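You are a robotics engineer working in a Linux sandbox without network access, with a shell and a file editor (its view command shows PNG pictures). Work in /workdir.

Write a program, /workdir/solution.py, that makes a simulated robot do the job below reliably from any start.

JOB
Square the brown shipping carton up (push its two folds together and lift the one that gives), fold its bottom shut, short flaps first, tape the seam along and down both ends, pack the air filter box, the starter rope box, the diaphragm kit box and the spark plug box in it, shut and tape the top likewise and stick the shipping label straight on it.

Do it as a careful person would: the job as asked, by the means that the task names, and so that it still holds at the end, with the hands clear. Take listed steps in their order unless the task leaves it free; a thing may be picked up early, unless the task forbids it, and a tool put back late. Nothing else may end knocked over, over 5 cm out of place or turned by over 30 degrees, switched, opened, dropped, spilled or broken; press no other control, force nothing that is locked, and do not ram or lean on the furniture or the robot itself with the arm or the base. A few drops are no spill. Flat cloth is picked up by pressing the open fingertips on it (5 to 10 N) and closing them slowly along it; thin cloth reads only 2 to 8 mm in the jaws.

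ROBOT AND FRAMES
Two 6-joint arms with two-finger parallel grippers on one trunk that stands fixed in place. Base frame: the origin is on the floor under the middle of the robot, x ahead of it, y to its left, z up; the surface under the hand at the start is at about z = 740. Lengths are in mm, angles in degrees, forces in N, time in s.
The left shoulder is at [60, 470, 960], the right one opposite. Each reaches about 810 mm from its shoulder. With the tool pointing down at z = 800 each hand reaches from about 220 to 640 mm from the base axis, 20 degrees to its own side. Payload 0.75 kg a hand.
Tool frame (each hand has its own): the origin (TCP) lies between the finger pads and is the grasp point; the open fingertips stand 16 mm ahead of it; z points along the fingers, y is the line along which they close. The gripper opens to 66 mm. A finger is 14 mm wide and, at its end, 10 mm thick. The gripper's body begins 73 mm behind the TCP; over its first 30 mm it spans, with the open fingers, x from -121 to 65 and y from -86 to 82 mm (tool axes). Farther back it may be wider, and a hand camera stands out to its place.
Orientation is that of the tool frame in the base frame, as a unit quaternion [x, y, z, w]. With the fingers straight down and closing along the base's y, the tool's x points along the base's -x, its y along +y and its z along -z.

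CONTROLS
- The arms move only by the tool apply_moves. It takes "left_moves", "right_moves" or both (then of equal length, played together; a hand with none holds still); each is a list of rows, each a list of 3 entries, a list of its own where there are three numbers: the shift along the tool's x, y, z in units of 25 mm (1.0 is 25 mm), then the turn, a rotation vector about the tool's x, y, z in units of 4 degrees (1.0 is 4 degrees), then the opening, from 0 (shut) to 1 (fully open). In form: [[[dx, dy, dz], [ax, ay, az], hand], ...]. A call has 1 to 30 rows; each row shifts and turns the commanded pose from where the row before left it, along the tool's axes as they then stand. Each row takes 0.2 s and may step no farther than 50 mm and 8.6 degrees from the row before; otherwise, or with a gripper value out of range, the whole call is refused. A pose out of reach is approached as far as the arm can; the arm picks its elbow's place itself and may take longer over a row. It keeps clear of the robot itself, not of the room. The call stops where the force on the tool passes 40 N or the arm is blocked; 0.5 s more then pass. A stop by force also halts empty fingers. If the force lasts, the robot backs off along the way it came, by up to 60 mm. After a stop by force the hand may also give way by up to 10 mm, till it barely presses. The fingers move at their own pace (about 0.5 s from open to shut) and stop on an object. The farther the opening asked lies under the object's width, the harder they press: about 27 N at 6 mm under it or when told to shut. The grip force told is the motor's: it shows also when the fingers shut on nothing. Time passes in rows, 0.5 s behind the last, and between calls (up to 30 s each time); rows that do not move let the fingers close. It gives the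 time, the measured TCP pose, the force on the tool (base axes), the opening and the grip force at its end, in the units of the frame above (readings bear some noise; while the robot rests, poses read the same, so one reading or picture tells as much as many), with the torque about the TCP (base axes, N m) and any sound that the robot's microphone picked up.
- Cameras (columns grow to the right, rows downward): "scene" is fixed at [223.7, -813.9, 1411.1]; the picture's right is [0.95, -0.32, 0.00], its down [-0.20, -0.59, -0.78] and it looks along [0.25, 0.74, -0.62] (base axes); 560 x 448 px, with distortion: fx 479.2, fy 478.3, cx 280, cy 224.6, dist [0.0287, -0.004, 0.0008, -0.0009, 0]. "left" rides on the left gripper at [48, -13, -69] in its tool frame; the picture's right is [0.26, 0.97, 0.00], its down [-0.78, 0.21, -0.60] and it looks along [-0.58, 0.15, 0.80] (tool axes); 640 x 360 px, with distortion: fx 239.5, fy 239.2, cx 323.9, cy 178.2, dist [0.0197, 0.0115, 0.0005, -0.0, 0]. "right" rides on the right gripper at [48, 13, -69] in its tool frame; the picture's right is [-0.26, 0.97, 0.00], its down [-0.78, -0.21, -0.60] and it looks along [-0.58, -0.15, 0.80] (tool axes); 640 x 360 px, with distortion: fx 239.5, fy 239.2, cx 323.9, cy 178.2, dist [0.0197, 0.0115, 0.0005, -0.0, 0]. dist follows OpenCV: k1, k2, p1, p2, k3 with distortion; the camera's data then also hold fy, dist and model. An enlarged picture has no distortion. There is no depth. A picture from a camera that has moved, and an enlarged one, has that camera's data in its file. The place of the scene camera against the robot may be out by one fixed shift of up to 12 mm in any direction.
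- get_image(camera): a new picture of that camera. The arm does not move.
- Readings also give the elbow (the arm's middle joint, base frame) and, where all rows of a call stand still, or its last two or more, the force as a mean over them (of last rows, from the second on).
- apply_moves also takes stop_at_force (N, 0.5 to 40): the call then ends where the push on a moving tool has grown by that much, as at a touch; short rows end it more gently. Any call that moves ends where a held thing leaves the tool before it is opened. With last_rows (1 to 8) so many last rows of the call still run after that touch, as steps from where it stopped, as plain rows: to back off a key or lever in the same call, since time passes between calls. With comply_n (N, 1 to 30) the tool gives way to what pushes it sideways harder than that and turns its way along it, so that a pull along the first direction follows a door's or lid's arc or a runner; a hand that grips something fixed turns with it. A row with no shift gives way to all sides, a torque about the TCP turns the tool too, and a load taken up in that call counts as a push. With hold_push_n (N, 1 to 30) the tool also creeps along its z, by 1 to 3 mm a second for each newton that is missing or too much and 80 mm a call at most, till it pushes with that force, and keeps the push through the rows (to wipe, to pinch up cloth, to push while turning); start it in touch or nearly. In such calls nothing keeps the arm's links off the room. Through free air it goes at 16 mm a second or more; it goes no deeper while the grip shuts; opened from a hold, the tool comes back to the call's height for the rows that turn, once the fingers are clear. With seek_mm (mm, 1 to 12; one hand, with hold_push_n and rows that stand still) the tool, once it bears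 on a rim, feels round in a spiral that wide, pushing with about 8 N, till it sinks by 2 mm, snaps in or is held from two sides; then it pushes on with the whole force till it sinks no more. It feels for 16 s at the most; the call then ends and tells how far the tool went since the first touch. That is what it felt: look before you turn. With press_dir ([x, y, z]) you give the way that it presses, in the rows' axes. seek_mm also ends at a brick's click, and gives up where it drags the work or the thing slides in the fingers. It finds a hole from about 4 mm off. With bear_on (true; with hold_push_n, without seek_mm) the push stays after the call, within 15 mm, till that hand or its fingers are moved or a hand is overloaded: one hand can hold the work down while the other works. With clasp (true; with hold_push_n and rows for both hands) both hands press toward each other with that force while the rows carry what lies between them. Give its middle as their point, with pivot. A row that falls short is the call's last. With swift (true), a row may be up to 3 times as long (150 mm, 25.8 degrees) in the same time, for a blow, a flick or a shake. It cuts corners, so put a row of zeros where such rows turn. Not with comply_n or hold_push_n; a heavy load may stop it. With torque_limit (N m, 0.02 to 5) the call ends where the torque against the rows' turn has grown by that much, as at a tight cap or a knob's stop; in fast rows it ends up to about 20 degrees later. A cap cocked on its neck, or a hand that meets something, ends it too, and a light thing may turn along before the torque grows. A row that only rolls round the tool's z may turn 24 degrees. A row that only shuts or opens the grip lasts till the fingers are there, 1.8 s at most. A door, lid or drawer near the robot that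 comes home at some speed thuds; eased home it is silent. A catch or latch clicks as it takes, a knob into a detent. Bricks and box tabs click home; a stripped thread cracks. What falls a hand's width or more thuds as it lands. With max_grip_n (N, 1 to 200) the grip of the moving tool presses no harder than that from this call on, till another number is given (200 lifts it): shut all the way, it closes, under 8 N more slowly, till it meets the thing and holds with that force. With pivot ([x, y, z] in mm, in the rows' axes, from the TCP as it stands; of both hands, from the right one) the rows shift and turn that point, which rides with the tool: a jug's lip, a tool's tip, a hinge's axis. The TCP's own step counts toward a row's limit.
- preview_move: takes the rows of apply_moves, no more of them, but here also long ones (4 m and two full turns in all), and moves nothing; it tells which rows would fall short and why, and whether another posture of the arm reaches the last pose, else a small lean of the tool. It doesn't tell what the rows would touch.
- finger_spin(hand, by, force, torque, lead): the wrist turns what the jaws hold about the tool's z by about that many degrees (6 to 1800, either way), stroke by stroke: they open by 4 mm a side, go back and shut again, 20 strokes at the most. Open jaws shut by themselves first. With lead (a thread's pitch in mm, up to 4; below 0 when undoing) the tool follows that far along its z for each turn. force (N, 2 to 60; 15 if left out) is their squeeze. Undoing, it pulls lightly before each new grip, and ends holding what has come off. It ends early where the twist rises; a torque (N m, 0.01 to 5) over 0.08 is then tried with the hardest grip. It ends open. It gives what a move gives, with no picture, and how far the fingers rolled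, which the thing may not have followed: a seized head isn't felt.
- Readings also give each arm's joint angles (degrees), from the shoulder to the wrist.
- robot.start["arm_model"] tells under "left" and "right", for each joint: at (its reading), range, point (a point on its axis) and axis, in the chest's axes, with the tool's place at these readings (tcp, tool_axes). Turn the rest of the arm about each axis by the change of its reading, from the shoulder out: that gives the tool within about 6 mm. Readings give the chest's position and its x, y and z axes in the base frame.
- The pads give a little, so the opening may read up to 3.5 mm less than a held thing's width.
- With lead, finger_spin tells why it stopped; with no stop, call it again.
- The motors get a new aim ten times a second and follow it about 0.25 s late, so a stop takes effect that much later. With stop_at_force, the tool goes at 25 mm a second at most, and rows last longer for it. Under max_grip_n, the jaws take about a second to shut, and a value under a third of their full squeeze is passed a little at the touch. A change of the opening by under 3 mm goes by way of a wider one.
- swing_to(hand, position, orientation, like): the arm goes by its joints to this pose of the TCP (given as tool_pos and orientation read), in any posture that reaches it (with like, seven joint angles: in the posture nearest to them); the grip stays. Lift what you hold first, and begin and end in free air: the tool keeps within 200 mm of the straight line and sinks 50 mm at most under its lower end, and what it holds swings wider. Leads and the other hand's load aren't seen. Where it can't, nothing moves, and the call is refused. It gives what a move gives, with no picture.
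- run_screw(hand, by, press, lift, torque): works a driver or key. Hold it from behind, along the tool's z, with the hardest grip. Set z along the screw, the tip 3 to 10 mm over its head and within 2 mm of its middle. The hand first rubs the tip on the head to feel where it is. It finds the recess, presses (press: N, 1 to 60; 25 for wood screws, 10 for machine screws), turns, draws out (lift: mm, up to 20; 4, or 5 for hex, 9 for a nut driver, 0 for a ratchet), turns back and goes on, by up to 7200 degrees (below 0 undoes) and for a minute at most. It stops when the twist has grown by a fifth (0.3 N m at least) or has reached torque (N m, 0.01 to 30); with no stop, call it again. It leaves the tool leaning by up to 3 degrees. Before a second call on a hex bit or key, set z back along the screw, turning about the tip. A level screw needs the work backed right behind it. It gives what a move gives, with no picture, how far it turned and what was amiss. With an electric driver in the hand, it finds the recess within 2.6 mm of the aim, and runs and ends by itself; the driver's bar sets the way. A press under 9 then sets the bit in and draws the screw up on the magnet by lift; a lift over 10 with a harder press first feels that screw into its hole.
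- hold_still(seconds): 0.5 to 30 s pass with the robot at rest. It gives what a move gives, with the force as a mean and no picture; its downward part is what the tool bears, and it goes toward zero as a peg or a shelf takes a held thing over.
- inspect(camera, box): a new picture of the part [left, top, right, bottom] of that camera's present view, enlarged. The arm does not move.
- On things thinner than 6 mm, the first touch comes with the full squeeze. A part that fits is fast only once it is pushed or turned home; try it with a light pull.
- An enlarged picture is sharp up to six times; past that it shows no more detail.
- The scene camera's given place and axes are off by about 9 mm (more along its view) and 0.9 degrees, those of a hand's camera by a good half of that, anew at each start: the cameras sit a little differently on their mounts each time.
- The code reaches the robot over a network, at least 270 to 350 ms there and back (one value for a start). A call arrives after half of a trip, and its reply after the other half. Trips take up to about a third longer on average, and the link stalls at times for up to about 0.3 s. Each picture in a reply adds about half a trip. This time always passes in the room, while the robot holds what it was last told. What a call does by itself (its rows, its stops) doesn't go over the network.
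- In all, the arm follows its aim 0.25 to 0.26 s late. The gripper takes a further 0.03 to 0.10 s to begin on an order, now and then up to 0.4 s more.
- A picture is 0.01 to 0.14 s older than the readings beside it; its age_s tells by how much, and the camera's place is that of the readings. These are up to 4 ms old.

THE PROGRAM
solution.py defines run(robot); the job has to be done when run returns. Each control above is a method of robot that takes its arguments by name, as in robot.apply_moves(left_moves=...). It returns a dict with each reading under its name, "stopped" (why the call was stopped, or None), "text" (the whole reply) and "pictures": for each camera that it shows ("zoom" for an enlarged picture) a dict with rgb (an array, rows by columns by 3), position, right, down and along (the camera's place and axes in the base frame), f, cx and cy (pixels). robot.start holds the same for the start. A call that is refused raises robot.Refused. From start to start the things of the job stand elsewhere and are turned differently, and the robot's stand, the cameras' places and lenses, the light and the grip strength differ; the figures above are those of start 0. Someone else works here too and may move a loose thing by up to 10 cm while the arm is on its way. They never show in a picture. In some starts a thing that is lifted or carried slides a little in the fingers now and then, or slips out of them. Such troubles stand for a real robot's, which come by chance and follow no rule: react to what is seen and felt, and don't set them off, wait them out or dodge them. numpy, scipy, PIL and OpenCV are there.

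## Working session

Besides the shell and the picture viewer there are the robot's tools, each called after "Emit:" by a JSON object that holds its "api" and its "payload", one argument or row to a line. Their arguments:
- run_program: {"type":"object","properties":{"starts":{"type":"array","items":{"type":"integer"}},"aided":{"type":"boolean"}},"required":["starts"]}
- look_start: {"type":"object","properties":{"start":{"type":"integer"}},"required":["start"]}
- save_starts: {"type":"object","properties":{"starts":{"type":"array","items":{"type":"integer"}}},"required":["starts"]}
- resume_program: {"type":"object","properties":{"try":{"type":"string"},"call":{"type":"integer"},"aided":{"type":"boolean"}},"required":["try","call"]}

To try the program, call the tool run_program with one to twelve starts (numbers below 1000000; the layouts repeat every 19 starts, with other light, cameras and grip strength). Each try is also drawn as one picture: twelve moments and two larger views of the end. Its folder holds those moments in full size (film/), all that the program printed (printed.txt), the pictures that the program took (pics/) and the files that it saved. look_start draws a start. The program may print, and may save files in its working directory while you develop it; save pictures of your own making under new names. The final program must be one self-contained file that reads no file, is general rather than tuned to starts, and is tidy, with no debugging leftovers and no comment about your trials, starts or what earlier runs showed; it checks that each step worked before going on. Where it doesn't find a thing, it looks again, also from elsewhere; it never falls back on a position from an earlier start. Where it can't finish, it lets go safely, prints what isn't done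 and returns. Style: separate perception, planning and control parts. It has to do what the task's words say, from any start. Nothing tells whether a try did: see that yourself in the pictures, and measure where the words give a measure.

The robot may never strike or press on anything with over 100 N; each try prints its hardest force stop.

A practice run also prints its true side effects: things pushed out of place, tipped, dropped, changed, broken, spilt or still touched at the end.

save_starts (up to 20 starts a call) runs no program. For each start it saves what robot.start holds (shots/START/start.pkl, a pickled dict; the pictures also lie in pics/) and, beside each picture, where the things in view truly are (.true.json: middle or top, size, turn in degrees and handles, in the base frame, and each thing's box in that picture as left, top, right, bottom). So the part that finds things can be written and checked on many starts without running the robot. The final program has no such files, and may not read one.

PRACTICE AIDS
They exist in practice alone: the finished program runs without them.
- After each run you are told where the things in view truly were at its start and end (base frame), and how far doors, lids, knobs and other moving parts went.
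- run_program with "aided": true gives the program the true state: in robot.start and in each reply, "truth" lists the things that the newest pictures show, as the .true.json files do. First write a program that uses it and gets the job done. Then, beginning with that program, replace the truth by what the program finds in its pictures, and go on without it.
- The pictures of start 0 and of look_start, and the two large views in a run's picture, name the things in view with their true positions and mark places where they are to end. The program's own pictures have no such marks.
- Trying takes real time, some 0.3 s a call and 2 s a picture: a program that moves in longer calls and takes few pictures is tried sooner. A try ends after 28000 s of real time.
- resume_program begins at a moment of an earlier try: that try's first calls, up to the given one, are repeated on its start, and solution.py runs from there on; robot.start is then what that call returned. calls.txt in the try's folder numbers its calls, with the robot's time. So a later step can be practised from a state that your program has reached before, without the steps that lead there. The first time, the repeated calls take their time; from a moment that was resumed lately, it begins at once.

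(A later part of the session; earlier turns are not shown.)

```bash
cd /workdir; sed -n 1,470p src/f_job.py | cut -c1-200 | head -c 29500
```

```text
# ======================================================================================
# The job: getting about and looking
# ======================================================================================

class NoWay(Failure):
    """No route was found, and nothing has moved."""


# Fits to a picture that shows too little raise the last two.
MISHAPS = (Failure, ValueError, cv2.error)


class Bench:
    """What is known of the things on the table, and how the hands get about and look at them."""

    def __init__(self, rig):
        self.rig = rig
        self.table = self.bare = self.flat = self.carton = self.gun = self.label = None
        self.views, self.board, self.boxes, self.tumbled, self.guesses = [], [], {}, set(), []

    def blocks(self, *without):
        """Blocks for all things but the named ones."""
        blocks = {name: [box] for name, box in self.boxes.items()}
        blocks["board"] = self.board if self.table else UNSEEN
        if self.flat:
            blocks["flat"] = [(self.flat @ FLAT_BLOCK[0], FLAT_BLOCK[1])]
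        if self.carton:
            blocks["carton"] = list(self.carton.panels().values())
        blocks["gun"] = self.gun_blocks()
        if self.label:
            blocks["feeder"] = [(self.label @ Pose(FEEDER), FEEDER_HALF), (self.label, LABEL_HALF)]
        return [block for name in blocks if name not in without for block in blocks[name]]

    def gun_blocks(self):
        return [(self.gun @ pose, half) for pose, half in GUN_BLOCKS] if self.gun else []

    def space(self, *without, arms=False):
        return Space(self.blocks(*without), self.rig.arms.values() if arms else ())

    def go(self, hand, goal, opening=None, like=UPRIGHT_WRIST):
        """Takes a hand through free space to a pose or a posture."""
        arm = self.rig.arms[hand]
        posture = arm.solve(goal, like) if isinstance(goal, Pose) else goal
        if posture is None:
            raise Failure(f"the {hand} hand cannot reach {goal.pos.round()}")
        track = route(arm, posture, self.space(arms=True), opening=max(arm.opening, opening or 0))
        if track is None:
            raise NoWay(f"the {hand} hand has no free way to {arm.pose_at(posture).pos.round()}")
        arm.trim = np.zeros(6)
        self.rig.travel(hand, track, opening)

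    def rest(self, *hands):
        for hand in hands:
            if np.abs(self.rig.arms[hand].aim - rest_posture(hand)).max() > 5:
                self.go(hand, rest_posture(hand))

    def look_at(self, hand, target, distance, dip=55, turn=0):
        """The hand's picture of the target; None if it holds something, or has no free place to take it from."""
        arm, azimuth = self.rig.arms[hand], bearing(target - shoulder(hand)) + turn
        if len(arm.load):
            return None
        for posture in itertools.islice(viewpoints(arm, target, distance, azimuth, dip, self.space(arms=True)), 0, 9, 4):
            with contextlib.suppress(NoWay):
                self.go(hand, posture, FULL_OPENING)
                return self.rig.look(hand)
        return None

    def search(self, what, find, targets, hands, distance):
        """Looks at the targets from one place after another, till find makes something of a picture."""
        for (dip, turn, farther), target, hand in itertools.product(VIEWPOINTS, targets, hands):
            view = self.look_at(hand, target, farther * distance, dip, turn)
            found = view and find(view)
            if found:
                return found
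        raise Failure(f"{what} was not found")

    def calibrate_arms(self):
        """Finds the flat carton, and from many pictures of it how the arms and cameras truly lie."""
        rig, views = self.rig, []
        self.rest(*HANDS)
        flat = self.search("the flat carton", find_flat, [vec(400, -70, TABLE)], ("right", "left"), 420)
        self.rest("left")
        for hand in ("right", "left"):
            for posture in calibration_postures(rig.arms[hand], flat @ (FLAT_MIDDLE, 0, 5)):
                self.go(hand, posture)
                views.append(rig.look(hand))
            self.rest(hand)
        calibrations, flat, shares = calibrate(views, flat)
        if any(sum(share > 0.15 for view, share in zip(views, shares) if view.hand == hand) < 5 for hand in HANDS):
            raise Failure("the pictures of the flat carton do not agree")
        for hand in HANDS:
            rig.arms[hand].set_calibration(calibrations[hand])
        for view in views:
            view.pose = calibrations[view.hand].camera(view.told, view.read, view.joints)
        self.flat, self.views = flat, views

    def survey(self):
        """Finds the boxes, the label, the tape gun, the board and the bare table."""
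        lefts = [vec(330, 450, TABLE), vec(480, 320, TABLE), vec(600, 80, TABLE)]
        rights = [vec(620, -200, TABLE), self.flat.pos + (70, -400, 0)]
        views = [self.look_at("left", target, 370, 62) for target in lefts]
        self.rest("left")
        views += [self.look_at("right", target, 370, 55) for target in rights]
        self.rest("right")
        views = [view for view in views if view]

        def nearest(find, place=lambda found: found.pos):
            """What find gives for the picture that was taken nearest to the thing."""
            for pictures in (views, self.views):
                found = [(np.linalg.norm(place(thing) - view.pose.pos), thing) for view in pictures for thing in [find(view)] if thing]
                if found:
                    return min(found, key=lambda pair: pair[0])[1]
            return None

        self.label = nearest(find_label) or self.search("the label", find_label, rights, ("right",), 330)
        self.gun = nearest(find_gun) or self.search("the tape gun", find_gun, rights[::-1], ("right",), 330)
        for name in BOXES:
            find = functools.partial(find_box, name=name, others=self.gun_blocks())
            self.boxes[name] = nearest(find, lambda box: box[0].pos) or self.search(f"the {name}", find, lefts[::-1], ("left",), 300)
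        self.table = TableMap(views + self.views)
        self.bare = self.table.usable(self.blocks("board", "gun", "feeder"))
        self.board = self.table.board(self.blocks("board"))

    def see_box(self, name, view=None):
        """Finds a box again near where it was. Given a picture, it looks elsewhere only if that shows it gone."""
        before, half = self.boxes[name]
        find = functools.partial(find_box, name=name, near=before.pos, tumbled=name in self.tumbled, others=self.gun_blocks())
        found = view and find(view)
        if found or not view or gone_from(view, [before @ corners(half)]):
            pose, half = found or self.search(f"the {name}", find, [before.pos], ("left",), 260)
            self.boxes[name] = on_table(*pose.pos[:2], before.yaw + wrap(pose.yaw - before.yaw, 180), pose.pos[2]), half

    def see_flat(self):
        def find(view):
            rough = refine_flat([view], self.flat) or find_flat(view)
            return rough and refine_flat([view], rough)

        self.flat = self.search("the flat carton", find, [self.flat @ (FLAT_MIDDLE, 0, 0)], ("right", "left"), 380)

    def see_carton(self, hands=HANDS):
        """Finds the carton again, as it is thought to stand or in one of the other guesses, and gives the pictures."""
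        views = []
        for dip, turn, farther in VIEWPOINTS[:3]:
            views += filter(None, [self.look_at(hand, self.carton.pose.pos, 370 * farther, dip - 12, turn) for hand in hands])
            found = views and find_carton(views, [self.carton, *self.guesses])
            if found:
                self.carton, self.guesses = found, []
                return views
        raise Failure("the carton was not found")

    def see_gun(self):
        self.gun = self.search("the tape gun", functools.partial(find_gun, near=self.gun), [self.gun.pos], ("right",), 270)

    def see_fallen_gun(self):
        """Finds the gun from afar and then from near, each time in two pictures."""
        def find(view):
            views.append(view)
            return len(views) > 1 and find_fallen_gun(views[-2:], self.gun.pos)

        for distance in (380, 300):
            views = []
            self.gun = self.search("the tape gun", find, [self.gun @ (HANDLE / 2)], ("right",), distance)

    def expect_carton(self, *hands):
        """Makes sure, from where the hands are, that the carton has not been moved."""
        if any(gone_from(self.rig.look(hand), self.carton.parts()) for hand in hands):
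            raise Failure("the carton is no longer where it was")


# ======================================================================================
# The job: its steps
# ======================================================================================

DRAG_FORCE, SLIDE_FORCE, CLASP_FORCE, FOLD_FORCE, HOLD_FORCE = 8.0, 6.0, 12.0, 5.0, 16.0
WALL_FORCE, SEAM_FORCE, DAB_FORCE = 6.0, 8.0, 6.0
GUN_WIDTH, PRY = 2 * HANDLE_HALF[1] + 2, 1.6


def planned(plan, purpose):
    if plan is None:
        raise Failure(f"there is no way to {purpose}")
    return plan


class Job(Bench):
    """The steps of the job. Each begins by looking, so that it can be tried again after a mishap."""

    def __init__(self, rig):
        super().__init__(rig)
        self.gun_home = self.gun_in_hand = self.box_in_hand = self.label_roll = None
        self.overbend = OVERBEND
        self.piles = {1: FLOOR, -1: FLOOR}

    def holds(self, hand, width):
        return -4.5 < self.rig.arms[hand].width - width < 3

    # ---- Boxes ----

    def take_box(self, name, choose):
        """Lifts a box with the left hand, by the grip that choose gives for it as it lies. False if it has none."""
        rig, arm = self.rig, self.rig.left
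        if self.box_in_hand:
            self.put_box_down()
        for _ in range(4):
            chosen = choose(self.boxes[name])
            if chosen is None:
                return False
            grip, posture = chosen
            self.go("left", posture, FULL_OPENING)
            rig.settle("left")
            self.see_box(name, rig.look("left"))
            pose, half = self.boxes[name]
            if max(np.divide(arm.goal.gap((pose @ grip).advanced(-75)), (15, 12))) < 1:
                break
        else:
            raise Failure(f"the {name} is not where the hand comes for it")
        rig.move(left=[(pose @ grip).advanced(-30)], openings={"left": box_opening(half)})
        rig.settle("left")
        rig.move(left=[pose @ grip], step=10)
        rig.grip("left", 0)
        if not self.holds("left", 2 * half[1]):
            raise Failure(f"the {name} was missed")
        del self.boxes[name]
        self.box_in_hand, arm.load = (name, half, grip), grip.inv() @ corners(half)
        rig.move(left=[(pose @ grip).shifted(55 * UP)])
        return True

    def let_box_go(self, opening):
        if not self.holds("left", 2 * self.box_in_hand[1][1]):
            raise Failure(f"the {self.box_in_hand[0]} has slipped")
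        self.rig.grip("left", opening)
        self.box_in_hand, self.rig.left.load = None, ()

    def put_box_down(self, keep_free=()):
        """Puts the held box on bare table, outside those blocks."""
        rig, (name, half, grip) = self.rig, self.box_in_hand
        areas = [grown(self.bare, -inset) & ~self.table.covered_by([*keep_free, WORK_ZONE], margin)
                 for inset, margin in ((3, 12), (2, -20), (1, -40))] + [grown(self.bare, -1)]
        later = Space([*self.blocks("flat", "carton"), *packing_blocks()])
        pose = next(filter(None, (plan_parking(rig.left, half, grip, self.table, free, self.space(), later) for free in areas)), None)
        if pose is None:
            raise Failure(f"there is no room to put the {name} down")
        self.go("left", (pose @ grip).shifted(55 * UP))
        rig.move(left=[(pose @ grip).shifted(12 * UP)])
        rig.settle("left")
        rig.move(left=[pose @ grip], step=5)
        self.let_box_go(box_opening(half))
        self.boxes[name] = pose, half
        rig.move(left=[(pose @ grip).shifted(55 * UP)])

    def drag_box(self, hand, start, end, way):
        """Draws a box along with a fingertip on its top."""
        rig, press = self.rig, -DRAG_FORCE * UP
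        rig.move(**{hand: [start, (start, press), (start, press + 2 * way), (end, press + 4 * way)]}, step=8, partly=True)
        for pull in (6, 8, 10):
            if (end.pos - rig.arms[hand].pose.pos) @ way < 8:
                break
            rig.move(**{hand: [(end, press + (pull - 1) * way), (end, press + pull * way)]}, partly=True)
        rig.move(**{hand: [(end, press + 2 * way), (end, press), end, end.shifted(40 * UP)]}, step=8, partly=True)

    def shove_box(self, hand, start, end, way):
        """Shoves a box along with the side of the fingers."""
        self.rig.move(**{hand: [start, end, end.shifted(-12 * way), end.shifted(45 * UP - 12 * way)]}, step=7, partly=True)

    def fetch_box(self, name, rather_shove):
        """Gets a box that is too far for a grip nearer to the left arm, if need be with the flat carton giving way."""
        rig = self.rig
        self.see_box(name)
        pose, half = self.boxes[name]
        means = [("left", dragging, DRAG_REACH + 14, self.drag_box), ("right", dragging, DRAG_REACH, self.drag_box)]
        means.insert(0 if rather_shove else 2, ("right", shoving, SHOVE_REACH, self.shove_box))
        for without, (hand, touching, reach, stroke) in itertools.product(((), ("flat",)), means):
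            plan = plan_stroke(rig.arms[hand], touching, reach, (pose, half), self.space(name, *without))
            if plan:
                break
        start, end, shift = planned(plan, f"get at the {name}")
        self.rest(*(other for other in HANDS if other != hand))
        self.go(hand, start.shifted(45 * UP), 0)
        rig.move(**{hand: [start.shifted(10 * UP)]})
        rig.settle(hand)
        self.boxes[name] = pose.shifted(shift / 2), half
        self.tumbled.add(name)
        stroke(hand, start, end, unit(shift))
        self.rest("right")
        self.see_box(name)

    def park_box(self, name, keep_free=()):
        """Puts a box where it is out of the way and the left hand can take it upright."""
        def choose(box):
            return next(box_grips(self.rig.left, box, self.space(name, "flat"), ANY_LEAN), None)

        for strokes in range(8):
            if self.take_box(name, choose):
                return self.put_box_down(keep_free)
            self.fetch_box(name, rather_shove=strokes >= 2 and off_shoulder("left", self.boxes[name][0].pos) > DRAG_REACH)
        raise Failure(f"the {name} stays out of reach")

    def clear_boxes(self):
        """Moves the boxes that lie in the carton's way, or too far to be packed from there; the nearest first.

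        The flat carton is slid toward the robot to make way for one that the right hand has to shove.
        """
        distances = {name: off_shoulder("left", pose.pos) for name, (pose, _) in self.boxes.items()}
        names = sorted(distances, key=distances.get)
        wished = self.flat.shifted(min(NEAREST_FLAT + 8 - self.flat.pos[0], 0) * X) if distances[names[-1]] > DRAG_REACH + 20 else self.flat
        place = plan_raising(self.rig.arms, wished, self.space("flat", *BOXES)) or self.flat
        keep_free = [(place @ BRACING_LANE[0], BRACING_LANE[1])] + [(pose @ FLAT_BLOCK[0], FLAT_BLOCK[1] + 12) for pose in (self.flat, place)]
        zones = Space([(pose, half + (0, 0, 100)) for pose, half in [*keep_free, WORK_ZONE]])
        far = [name for name in names if not any(box_grips(self.rig.left, self.boxes[name], self.space(name)))]
        for name in names:
            pose, half = self.boxes[name]
            if distances[name] > DRAG_REACH + 20 and place.pos[0] < self.flat.pos[0] - 20 and flat_passes(self.flat, place, self.space("flat")):
                self.see_flat()
                self.slide_flat(place)
                self.see_flat()
            hinders = any(pose.gap(self.boxes[other][0])[0] < 220 for other in far if names.index(other) >= names.index(name))
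            if hinders or zones.off(footprint(pose, half)).min() < 2:
                self.park_box(name, keep_free)

    def pack(self, name):
        rig, arm = self.rig, self.rig.left
        if name in self.tumbled and self.is_packed(name):
            self.boxes.pop(name, None)
            return
        self.see_carton(("right",))
        at, end = self.carton.standing, PILE_END[name]

        def over(half):
            drop = at @ packing_pose(half, end, self.piles[end])
            return Pose((*drop.pos[:2], at.pos[2] + 150 + half[2]), drop.rot)

        def choose(box):
            there = arm.solve(over(box[1]), UPRIGHT_WRIST, room=-90)
            return min(box_grips(arm, box, self.space(name)), key=lambda pair: np.abs(pair[1] - there).sum(), default=None)

        if not self.take_box(name, choose):
            self.park_box(name)
            if not self.take_box(name, choose):
                raise Failure(f"the {name} cannot be taken upright")
        half = self.box_in_hand[1]
        if self.piles[end] + 2 * half[2] > SHORT_HINGE - CARD:
            end = -end
        drop = at @ packing_pose(half, end, self.piles[end])
        self.go("left", over(half))
        self.expect_carton("right")
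        rig.move(left=[drop.shifted(45 * UP)])
        rig.settle("left")
        rig.move(left=[drop], step=10)
        self.let_box_go(FULL_OPENING)
        self.piles[end] += 2 * half[2] + 2
        rig.move(left=[over(half).shifted(-15 * UP)])
        if not (box_in_carton(rig.look("left"), name, self.carton) or self.is_packed(name)):
            self.lose_box(name, half)
            raise Failure(f"the {name} is not in the carton")

    def is_packed(self, name):
        view = self.look_at("left", self.carton.pose.pos, 300, 80)
        return bool(view) and box_in_carton(view, name, self.carton)

    def lose_box(self, name, half):
        """Notes that a box has fallen from the left hand, so that it is looked for under it."""
        self.boxes[name] = on_table(*self.rig.left.pose.pos[:2], z=TABLE + half[2]), half
        self.tumbled.add(name)
        self.box_in_hand, self.rig.left.load = None, ()

    # ---- Squaring up ----

    def slide_flat(self, place):
        """Both open hands press on the flat carton and slide it to that place."""
        rig, press = self.rig, -SLIDE_FORCE * UP
        holds = {hand: plan_sliding(rig.arms[hand], (self.flat, place), self.space("flat")) for hand in HANDS}
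        starts, ends = ({hand: flat @ holds[hand] for hand in HANDS} for flat in (self.flat, place))
        for hand in HANDS:
            self.go(hand, starts[hand].shifted(45 * UP), BRACE_OPENING)
        rig.settle(*HANDS)
        pull = 0.4 * SLIDE_FORCE * unit(place.pos - self.flat.pos + 1e-6 * UP)
        rig.move(**{hand: [starts[hand], (starts[hand], press), (starts[hand], press + pull), (ends[hand], press + pull), ends[hand],
                           ends[hand].shifted(45 * UP)] for hand in HANDS}, step=8, turn=2)
        self.flat = place

    def place_flat(self):
        """Gets the flat carton to where there is room to raise it."""
        for tries_left in (2, 1, 0):
            self.see_flat()
            space = self.space("flat")
            if self.flat.pos[0] > NEAREST_FLAT - 10 and raising_room(self.rig.arms, self.flat, space) > (10 if tries_left == 2 else 4):
                return
            place = plan_raising(self.rig.arms, self.flat, space)
            if place is None or not tries_left:
                raise Failure("there is no room to raise the carton")
            self.slide_flat(place)

    def press_folds(self, front, *stages, step=20.0, lean=26.0):
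        """Moves both hands on the lying carton. A stage is its corner angle, the force between the
        folds, the downward force of the left and of the right hand, and how far both stand back."""
        stations = {"left": [], "right": []}
        for corner, squeeze, left_down, right_down, back in stages:
            across = squeeze * front.rot @ unit((HALF_LENGTH + HALF_WIDTH * cosd(corner), 0, HALF_WIDTH * sind(corner)))
            stations["left"].append((front @ bracing(corner, back), across * (1, 1, 0) - left_down * UP))
            stations["right"].append((front @ raising(corner, back, lean), -across - right_down * UP))
        self.rig.left.contact = LOWER_TIP if stages[0][0] <= 55 else UPPER_TIP
        self.rig.move(**stations, step=step)
        return np.linalg.norm(self.rig.left.touch - self.rig.right.touch)

    def reach_folds(self, front, corner, back):
        self.go("left", (front @ bracing(corner, back)).shifted(50 * UP), BRACE_OPENING)
        self.go("right", (front @ raising(corner, back)).shifted(50 * UP), 0)
        self.rig.settle(*HANDS)

    def lift_fold(self, lean, force):
        """Pushes the two folds together and lifts the right one. True if the carton has begun to open."""
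        front = self.flat
        self.reach_folds(front, 0, 6)
        if any(gone_from(self.rig.look(hand), [front @ FLAT_FACE]) for hand in HANDS):
            return False
        self.press_folds(front, (0, 0, 0, 0, 6), (0, 0, 3, 7, 6), (0, 0, 3, 7, 6), lean=lean, step=12)
        span = self.press_folds(front, *((0, part * force, 3, 3, 0) for part in (0.25, 0.5, 0.75, 1, 1)), lean=lean)
        change = self.press_folds(front, (0, force, 3, 0, 0), (12, force, 4, 0, 0), (16, 14, 5, 0, 0), (20, 14, 5, 0, 0), lean=lean, step=7) - span
        if -18 < change < -4.5:
            self.flat, self.carton = None, Carton.lying(front, 20)
            return True
        self.press_folds(front, (20, 4, 2, 0, 0), (6, 0, 0, 0, 12), lean=lean, step=7)
        self.rig.left.contact = TIP * UP
        self.rig.move(**{hand: [arm.goal.shifted(60 * UP)] for hand, arm in self.rig.arms.items()}, partly=True)
        return False

    def bend_past_square(self):
        """With both hands on the carton, raises it so far past square that it springs back to square."""
        def stage(corner):
            return (corner, np.interp(corner, (20, 32, 44, 56, 100, 135), (12, 8, 5, 4, 5, 7)), np.interp(corner, (20, 32, 44, 56), (5, 4, 2, 0)),
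                    np.interp(corner, (105, 120, 135), (0, 4, 8)), 0)

        front, first, last, reached = self.carton.front, self.carton.corner, self.overbend - 10, 0
        for _, part in itertools.groupby(np.linspace(first, last, int(last - first) // 4 + 1)[1:], key=lambda corner: corner <= 55):
            self.press_folds(front, *map(stage, part))
        for _ in range(5):
            before, reached = reached, corner_past_square(self.rig.right.touch[2] - TABLE)
            if reached > self.overbend - 1 or reached < before + 0.5:
                break
            last += np.clip(0.8 * (self.overbend - reached), 2, 4)
            self.press_folds(front, stage(last))
        self.carton = Carton.lying(front, 86)
        self.press_folds(front, *[(corner, 0, 0, stage(corner)[3] / 2, 0) for corner in np.linspace(last, 95, 14)])
        self.rig.move(left=[front @ bracing(95, 15)], right=[front @ raising(95, 45)], step=3)
        self.rig.left.contact = TIP * UP
        self.see_carton()

    def square_up(self):
        if self.carton:
            self.guesses = [Carton.lying(self.carton.front, corner) for corner in (2, 20, 40, 60, 86)]
            self.see_carton()
            if self.carton.corner < 10:
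                self.flat, self.carton = self.carton.front, None
        if self.flat:
            for lean, force in ((26, 16), (32, 18), (22, 20)):
                self.place_flat()
                if self.lift_fold(lean, force):
                    break
            else:
                raise Failure("the carton's fold does not lift")
            self.bend_past_square()
        for _ in range(3):
            front, corner = self.carton.front, self.carton.corner
            if corner >= SQUARE:
                return
            self.overbend = MOST_OVERBEND
            self.reach_folds(front, corner, 20)
            self.press_folds(front, (corner, 0, 0, 0, 20), (corner, 0, 0, 0, 0), step=8)
```

```bash
cd /workdir; sed -n '470,912p' src/f_job.py | head -c 29900
```

```text
            self.press_folds(front, (corner, 0, 0, 0, 20), (corner, 0, 0, 0, 0), step=8)
            self.bend_past_square()
        if self.carton.corner < SQUARE - 5:
            raise Failure("the carton springs back")

    # ---- Carrying the carton ----

    def carry(self, x, y, yaw, roll):
        """Clasps the carton by its end walls and sets it down at that place, rolled so. False if the arms cannot."""
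        rig, carton = self.rig, self.carton
        goal = Carton.resting(x, y, yaw, roll, carton.flaps)
        path = carry_path(carton, goal.pose)
        plans = {hand: plan_clasp(rig.arms[hand], carton, path, self.space("carton")) for hand in HANDS}
        if None in plans.values():
            return False

        def stations(poses, back=0.0, force=0.0):
            return {hand: [(pose @ hold.shifted(-back * SIDE[hand] * X), SIDE[hand] * force * pose.rot[:, 0]) for pose in poses]
                    for hand, (hold, _) in plans.items()}

        for hand, (_, posture) in plans.items():
            self.go(hand, posture, CLASP_OPENING)
        rig.settle(*HANDS)
        self.expect_carton(*HANDS)
        rig.move(**stations([carton.pose], 2), step=10)
        rig.move(**stations([carton.pose] * 2, 0, CLASP_FORCE))
        self.carton, self.guesses = carton.moved(goal.pose), [carton]
        rig.move(**stations(path, 0, CLASP_FORCE))
        rig.move(**stations([goal.pose], 2))
        rig.move(**stations([goal.pose], 30), step=10)
        self.see_carton()
        return True

    def bring(self, x, y, yaw, roll):
        """Carries the carton to that place, if need be by way of one that is easy for both arms."""
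        if not (self.carry(x, y, yaw, roll) or self.carry(*EASY_SPOT, self.carton.roll) and self.carry(x, y, yaw, roll)):
            raise Failure("the hands cannot carry the carton to its place")

    def bring_to_seal(self, roll):
        """Stands the carton where both arms reach for shutting and taping it."""
        spot = planned(plan_sealing(self.rig.arms, roll, self.carton.flaps, self.space("carton")), "stand the carton for taping")
        aim = vec(*spot)
        for _ in range(4):
            at = self.carton.standing
            square = abs(self.carton.corner - 89) < 7
            if square and abs(self.carton.roll) == roll and all(can_seal(self.rig.arms, at @ drift) for drift in SEALING_DRIFTS):
                return
            self.bring(*aim, roll)
            aim -= 0.6 * np.clip(vec(*self.carton.pose.pos[:2], self.carton.pose.yaw) - spot, -12, 12)
        raise Failure("the carton does not come to stand where it can be taped")

    def turn_upright(self):
        """Turns the carton over in two quarter turns, and ends where it is packed."""
        self.see_carton()
        if abs(self.carton.roll) == 180:
            self.bring(*TURNING_SPOT, -90)
        self.bring(*PACKING_SPOT, 0)

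    # ---- Flaps ----

    def shut_short_flaps(self):
        """Both hands fold the short flaps; the left one stays and holds them."""
        rig, at = self.rig, self.carton.standing
        self.go("left", at @ folding_left(-18).shifted(35 * UP), FULL_OPENING)
        self.go("right", at @ folding_right(-18).shifted(35 * UP), 0)
        rig.settle(*HANDS)
        self.expect_carton("left")
        angles = range(-18, 103, 10)
        rig.move(left=[at @ folding_left(a) for a in angles], right=[at @ folding_right(a) for a in angles], step=12)
        rig.move(left=[at @ holding_short(18)], step=5)
        rig.move(right=[at @ folding_right(102).shifted(by) for by in (vec(20, 0, 20), vec(110, 0, 70))], step=15)
        self.carton.set_upper(left=100.0, right=100.0)

    def shut_long_flaps(self, holding):
        """The right hand folds the near flap. The left one, if it is holding the short flaps, leaves them,
        folds the far flap, and stays and holds both."""
        rig, at = self.rig, self.carton.standing

        def stroke(folding, out, first, force):
            pushes = [(a, min(1, (a - first) / 15) * (-out * cosd(a - 10) - UP * sind(a - 10))) for a in np.linspace(first, 90, 14)]
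            return [(at @ folding(a), FOLD_FORCE * at.rot @ way) for a, way in pushes] + [(at @ folding(90), -force * UP)]

        first = min(self.carton.upper_angle("near"), 0) - 18
        self.go("right", at @ folding_near(first).shifted(-25 * Y), FULL_OPENING, vec(70, 30, 70, -39, 70, 0))
        rig.move(right=stroke(folding_near, -Y, first, 12), step=12)
        self.carton.set_upper(left=90.0, right=90.0, near=90.0)
        first = min(self.carton.upper_angle("far"), 0) - 18
        behind = [at @ folding_far(first).shifted(vec(-40, 10, height)) for height in (60, 0)]
        if holding:
            rig.move(left=[at @ holding_short(-20), at @ holding_short(-70).shifted(-40 * X), at @ holding_short(-100).shifted(-90 * X)], step=15)
        else:
            self.go("left", behind[0])
        rig.move(left=behind, openings={"left": STRADDLE})
        rig.move(left=stroke(folding_far, Y, first, HOLD_FORCE), step=12)
        self.carton.set_upper(far=90.0)
        rig.move(right=[at @ folding_near(90).shifted(by) for by in (vec(0, -10, 10), vec(0, -50, 60))], step=15)

    def spread_long_flaps(self):
        """Bends both long flaps outward, so that a hand can reach into the carton."""
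        rig, at = self.rig, self.carton.standing
        for hand in HANDS:
            self.go(hand, at @ spreading(hand, 15).shifted(50 * UP), 0)
        rig.settle(*HANDS)
        angles = [*range(15, -91, -10), -80, -60, -40]
        rig.move(**{hand: [at @ spreading(hand, a) for a in angles] for hand in HANDS}, step=12)
        rig.move(**{hand: [at @ spreading(hand, -15).shifted(50 * UP)] for hand in HANDS})
        self.carton.set_upper(near=-35.0, far=-35.0)

    # ---- The tape gun ----

    def hold_gun(self, hold):
        arm = self.rig.right
        arm.contact, arm.load, arm.weight = hold @ ROLLER, hold @ gun_points(), (hold @ GUN_MASS_CENTRE, GUN_WEIGHT)
        self.gun, self.gun_in_hand = None, hold

    def forget_gun(self, place):
        arm = self.rig.right
        arm.contact, arm.load, arm.weight = TIP * UP, (), None
        self.gun, self.gun_in_hand = place, None

    def gun_has_slid(self):
        """Looks at the gun in the hand, and if it has slid there, notes how it lies now."""
        if not self.holds("right", GUN_WIDTH):
            raise Failure("the tape gun is not in the hand")
        hold = find_held_gun(self.rig.look("right"), self.gun_in_hand)
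        if hold is None or np.linalg.norm(hold @ ROLLER - self.gun_in_hand @ ROLLER) < 14:
            return False
        self.hold_gun(hold)
        return True

    def lift_gun(self, grip, like=UPRIGHT_WRIST):
        rig, tool = self.rig, self.gun @ grip
        self.go("right", tool.advanced(-70), FULL_OPENING, like)
        rig.settle("right")
        if gone_from(rig.look("right"), [self.gun @ gun_reds()[0]]):
            raise Failure("the tape gun is no longer where it was")
        rig.move(right=[tool], step=15)
        rig.grip("right", 0, rows=5)
        if not self.holds("right", GUN_WIDTH):
            raise Failure("the tape gun was missed")
        self.hold_gun(grip.inv())
        rig.move(right=[tool.shifted(30 * UP)], step=10)
        rig.move(right=[tool.shifted(110 * UP)])

    def put_gun_down(self, place, like=UPRIGHT_WRIST):
        rig = self.rig
        self.gun_has_slid()
        self.go("right", (place @ self.gun_in_hand.inv()).shifted(90 * UP), like=like)
        rig.settle("right")
        self.gun_has_slid()
        tool = place @ self.gun_in_hand.inv()
        rig.move(right=[tool.shifted(15 * UP)])
        rig.move(right=[tool], step=4)
        self.forget_gun(place)
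        rig.grip("right", 50)
        rig.move(right=[tool.advanced(-70)])

    def return_gun(self):
        """Gets the gun back to its place: from the hand, or from however it has fallen."""
        arm = self.rig.right
        for _ in range(6):
            if self.gun_in_hand and self.gun_in_hand.rot[2, 2] < 0:
                self.put_gun_down(self.gun_home)
                self.tumbled.discard("gun")
            elif self.gun_in_hand:
                self.put_gun_down(*planned(plan_standing(arm, self.gun_in_hand, self.gun_home, self.space(arms=True)), "stand the tape gun up"))
            if "gun" not in self.tumbled:
                return
            self.see_fallen_gun()
            grip = plan_gun_grip(arm, self.gun, self.space(arms=True))
            if grip or abs(self.gun.rot[2, 2]) > 0.7:
                self.lift_gun(*planned(grip, "grip the fallen tape gun"))
            else:
                path, posture = planned(plan_tipping(arm, self.gun, self.space(arms=True)), "lay the tape gun down")
                self.go("right", path[0], 0, posture)
                self.rig.move(right=path, step=10)
        raise Failure("the tape gun does not come back to its place")

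    def take_gun(self, ready):
        """Brings the gun to that pose, with the grip that the taping needs."""
        self.return_gun()
        self.see_gun()
        if not self.gun_home or self.gun_home.gap(self.gun)[0] > 35:
            self.gun_home = self.gun
        self.lift_gun(GUN_GRIP)
        if not self.gun_has_slid():
            self.go("right", ready @ GUN_GRIP, like=TAPING_START)
            if not self.gun_has_slid():
                return
        raise Failure("the tape gun has slid in the fingers")

    # ---- Tape ----

    def rolling(self, x, z, tilt, skew=0.0, push=np.zeros(3)):
        """The station that has the gun's roller there, in the standing carton's axes."""
        at = self.carton.standing
        return at @ gun_at(x, z, tilt, skew) @ GUN_GRIP, at.rot @ push

    @property
    def roller(self):
        return self.carton.standing.inv() @ self.rig.right.touch

    def tape_right_end(self, skew):
        rig, key = self.rig, functools.partial(self.rolling, tilt=FIRST_TILT, skew=skew)
        low, press = LID - TAPE_LEG, -WALL_FORCE * X
        rig.move(right=[key(ROLLER_SIDE + 18, low)])
        rig.settle("right")
        rig.move(right=[key(ROLLER_SIDE, low), key(ROLLER_SIDE, low, push=press)], step=5)
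        wall = self.roller[0]
        rig.move(right=[key(wall, low, push=press), key(wall, LID - 5, push=press)], step=6)

    def tape_lid(self, skew):
        """Rolls along the seam, while the left hand gets out of the way and goes on holding the flaps."""
        rig, at, key, press = self.rig, self.carton.standing, self.rolling, -SEAM_FORCE * UP
        rig.move(right=[key(ROLLER_SIDE, LID, FIRST_TILT, skew, -1.5 * X), key(ROLLER_SIDE - 4, ROLLER_LID + 6, FIRST_TILT + 5, skew),
                        key(END - 15, ROLLER_LID + 3, -8, skew / 2)], step=6)
        rig.move(right=[key(END - 17, ROLLER_LID - 3, -8, skew / 2), key(END - 22, ROLLER_LID - 3, -8, skew / 2, press)], step=6)
        top = self.roller[2]
        rig.move(right=[key(END - 24, top, -8, skew / 2, press), key(30, top, 0, 0, press)], step=8)
        if self.roller[0] > 80:
            raise Failure("the tape gun is stuck on the carton")
        rig.move(left=[at @ folding_far(90).shifted(15 * UP), at @ holding_aside().shifted(20 * UP)], openings={"left": 0})
        rig.move(left=[(at @ holding_aside(), -4 * UP), (at @ holding_aside(), -HOLD_FORCE * UP)], step=6)
        rig.move(right=[key(-END + 35, top, 22, 0, press)], step=8)

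    def tape_left_end(self, tilt):
        """Rolls over the edge, presses till the gun pries the fingers, and rolls down the wall."""
        rig, arm, key, press, top = self.rig, self.rig.right, self.rolling, -SEAM_FORCE * UP, self.roller[2]

        def roll_to(x, z):
            """The shoulder cannot lift out here, so the gun is tilted further instead."""
            for more in np.arange(0, 25, 0.5):
                posture = arm.solve(key(x, z, tilt + more)[0])
                if posture is not None and posture[SHOULDER] >= arm.aim[SHOULDER]:
                    return rig.move(right=[key(x, z, tilt + more)], step=5, partly=True)

        rig.move(right=[key(-END, top, 32, 0, press), key(2 - ROLLER_SIDE, top - 2, tilt - 8, 0, press / 3),
                        key(-ROLLER_SIDE, top - 16, tilt - 2)], step=6, turn=4)
        for outside in -ROLLER_SIDE - np.arange(0, 22, 7):
            rig.move(right=[key(outside, top - 24, tilt)], step=6, partly=True)
            if self.roller[2] < top - 16:
                break
        else:
            raise Failure("the tape gun does not get over the carton's edge")
        width, level = arm.width, self.roller[2]
        for wall in outside + np.arange(16, 47, 6):
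            roll_to(wall, level)
            if arm.width > width + PRY:
                break
        roll_to(wall, top - TAPE_LEG)
        roll_to(self.roller[0] - 4, top - TAPE_LEG)

    def withdraw_gun(self):
        """Takes the gun off the left wall, which cuts the tape."""
        arm = self.rig.right
        way = [arm.aim] + gun_exit(arm.aim)
        self.rig.play({"right": [q for a, b in zip(way, way[1:]) for q in joint_line("right", a, b, step=25)]})

    def tape_seam(self):
        """Takes the gun, rolls one strip up the right wall, along the seam and down the left wall, and puts it back."""
        at, free = self.carton.standing, functools.partial(self.free_hand, "right")
        skew, tilt = planned(plan_taping(self.rig.right, at), "get the tape gun round the carton")
        self.persist(functools.partial(self.take_gun, at @ gun_at(ROLLER_SIDE + 30, LID - TAPE_LEG + 25, FIRST_TILT, skew)), free, tries=6)
        self.tape_right_end(skew)
        self.tape_lid(skew)
        self.tape_left_end(tilt)
        self.rig.move(left=[at @ holding_aside().shifted(by) for by in (vec(0, 0, 0), vec(0, 8, 10), vec(-15, 45, 45))], step=12)
        self.rest("left")
        self.withdraw_gun()
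        self.persist(self.return_gun, free, tries=4)

    def check_tape(self):
        views, at = self.see_carton(), self.carton.standing
        stretches = {"seam": (np.linspace((-100, 0, LID), (100, 0, LID), 21), UP),
                     "left end": (np.linspace((-END, 0, LID - 8), (-END, 0, LID - 26), 7), -X),
                     "right end": (np.linspace((END, 0, LID - 8), (END, 0, LID - 26), 7), X)}
        for name, (points, normal) in stretches.items():
            share = tape_share(views, at @ points, at.rot @ normal, at.rot @ Y)
            if share is not None and share < 0.5:
                raise Failure(f"the tape is missing on the {name}")

    def seal(self, roll):
        """Shuts and tapes the end that is up when the carton is rolled so."""
        self.see_carton()
        self.bring_to_seal(roll)
        untouched = self.carton.upper_angle("near") < 25
        if untouched:
            self.shut_short_flaps()
        self.shut_long_flaps(holding=untouched)
        self.see_carton(("right",))
        self.tape_seam()
        self.check_tape()

    # ---- The label ----

    def peel_label(self):
        rig, arm = self.rig, self.rig.right
        self.rest("left")
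        self.label = self.search("the label", functools.partial(find_label, near=self.label.pos), [self.label.pos], ("right",), 250)
        roll, posture = planned(plan_pinch(arm, self.label, self.space("feeder")), "pinch the label")
        path = peeling(self.label, roll)
        self.go("right", path[0].advanced(-40), 50, like=posture)
        rig.settle("right")
        rig.move(right=path[:1], step=8)
        rig.grip("right", 0, rows=5)
        self.label_roll, arm.load = roll, HELD_LABEL
        rig.move(right=path[1:-1], step=5)
        rig.move(right=path[-1:], step=10)

    def dab(self, places, lane=LABEL_LANE, stay=False):
        """The left hand presses the label on at these places along the lid."""
        at, press, keys = self.carton.standing, -DAB_FORCE * UP, []
        for x in places:
            up, down = at @ dabbing(x, 7, lane), at @ dabbing(x, 0, lane)
            keys += [up, up, down, (down, press), (down, press), down, up]
        self.rig.move(left=keys[:-2] if stay else keys)

    def lay_label(self):
        """The right hand lays the label along the lid, and the left one presses it on and takes it over."""
        rig, at = self.rig, self.carton.standing

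        def held(*places):
            return [at @ laying(self.label_roll, x, height) for x, height in places]

        self.go("left", at @ dabbing(-130, 70), 40)
        self.go("right", held((35, 100))[0], like=rig.right.aim)
        rig.settle("right")
        self.expect_carton("left")
        rig.move(right=held((35, 66), (47, 45), (56, 18)), step=6)
        rig.move(left=[at @ dabbing(-48, 25)])
        rig.settle("left")
        self.dab((-48, -37, -26, -15, 5), stay=True)
        rig.grip("right", 10, rows=3)
        self.label_roll, rig.right.load, retreat = None, (), held((70, 18), (95, 22), (140, 70))
        rig.move(right=retreat[:2], step=5)
        rig.move(right=retreat[2:])
        rig.move(left=[at @ dabbing(5), at @ dabbing(5, 7), at @ dabbing(10, 20)])
        self.dab(range(16, 53, 9))
        rig.move(left=[at @ dabbing(40, 30), at @ dabbing(-100, 90)], step=10)

    def stick_label(self):
        self.see_carton()
        if not self.label_roll:
            if np.abs(vec(*self.carton.pose.pos[:2], self.carton.pose.yaw) - LABELLING_SPOT).max() > 20:
                self.bring(*LABELLING_SPOT, 0)
            self.peel_label()
        self.lay_label()
        self.check_label()

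    def check_label(self):
        self.see_carton()
        at = self.carton.standing
        lid = at @ (LID * UP)
        label = self.search("the label on the carton", functools.partial(find_label, near=lid, level=lid[2] + 2), [lid], HANDS, 280)
        if abs(wrap(label.yaw - at.yaw, 90)) > 6:
            raise Failure("the label is askew")

    # ---- Mishaps ----

    def free_hand(self, hand):
        """Gets a hand clear after a mishap. It keeps what it holds, and what it has lost is looked for under it."""
        rig, arm = self.rig, self.rig.arms[hand]
        if hand == "left" and self.box_in_hand and not self.holds("left", 2 * self.box_in_hand[1][1]):
            self.lose_box(*self.box_in_hand[:2])
        if hand == "right" and self.gun_in_hand and not self.holds("right", GUN_WIDTH):
            gun = arm.pose @ self.gun_in_hand
            self.forget_gun(on_table(*gun.pos[:2], gun.yaw, GUN_LEVEL))
            self.tumbled.add("gun")
        if not (self.box_in_hand if hand == "left" else self.gun_in_hand or self.label_roll):
            arm.contact = TIP * UP
            rig.grip(hand, min(max(arm.opening, arm.width + 8), FULL_OPENING), rows=2)
        if self.space().clearance(arm, arm.aim) < 25 and arm.strain(arm.aim) < MOST_STRAIN:
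            back = arm.goal.advanced(-15).shifted(10 * UP)
            rig.move(**{hand: [back, back.shifted(50 * UP)]}, step=10, partly=True)

    def recover(self):
        """Gets both hands clear after a mishap, with what they hold put down."""
        for hand in HANDS:
            with contextlib.suppress(Failure):
                self.free_hand(hand)
        if self.carton and self.carton.roll != -90:
            self.guesses += self.carton.sprung_back()
        if self.box_in_hand:
            self.put_box_down()
        self.rest("left")
        if self.gun_in_hand and self.rig.right.strain(self.rig.right.aim) >= MOST_STRAIN:
            self.withdraw_gun()
        self.return_gun()
        self.rest("right")

    def persist(self, step, recover=None, tries=4):
        """Does a step, and after a mishap gets clear and tries it again."""
        for tries_left in reversed(range(tries)):
            try:
                return step()
            except MISHAPS as mishap:
                print(f"Mishap: {mishap}.")
                with contextlib.suppress(*MISHAPS):
                    (recover or self.recover)()
                if not tries_left:
                    raise

    def let_go(self, hand):
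        """Sets what a hand still holds down on whatever is under it, and takes the hand away."""
        rig, arm, space = self.rig, self.rig.arms[hand], self.space()
        if len(arm.load):
            way = [arm.goal.shifted(-depth * UP) for depth in range(0, 500, 5)]
            free = list(itertools.takewhile(lambda q: space.clearance(arm, q) > 0, arm.trace(way, partly=True)))
            with contextlib.suppress(Failure):
                rig.play({hand: [arm.aim] + free[::2] + free[-1:]})
            rig.grip(hand, FULL_OPENING)
            arm.load, arm.weight = (), None
            rig.move(**{hand: [arm.goal.advanced(-70)]}, partly=True)
        self.rest(hand)

    def steps(self):
        """The job's steps in their order, each with what it gets done."""
        return [("calibrating the arms", self.calibrate_arms),
                ("finding the things", self.survey),
                ("making room", self.clear_boxes),
                ("squaring the carton up", self.square_up),
                ("shutting and taping the bottom", functools.partial(self.seal, 180)),
                ("turning the carton upright", self.turn_upright),
                ("opening the top wide", self.spread_long_flaps),
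                *((f"packing the {name}", functools.partial(self.pack, name)) for name in BOXES),
                ("shutting and taping the top", functools.partial(self.seal, 0)),
                ("sticking the label on", self.stick_label),
                ("getting the hands clear", functools.partial(self.rest, *HANDS))]


def run(robot):
    job = Job(Rig(robot))
    steps = job.steps()
    for k, (_, step) in enumerate(steps):
        try:
            job.persist(step)
        except MISHAPS:
            for hand in HANDS:
                with contextlib.suppress(*MISHAPS):
                    job.let_go(hand)
            print("Not done: " + "; ".join(name for name, _ in steps[k:]) + ".")
            return
    print("Done: the carton is packed, taped and labelled.")
```

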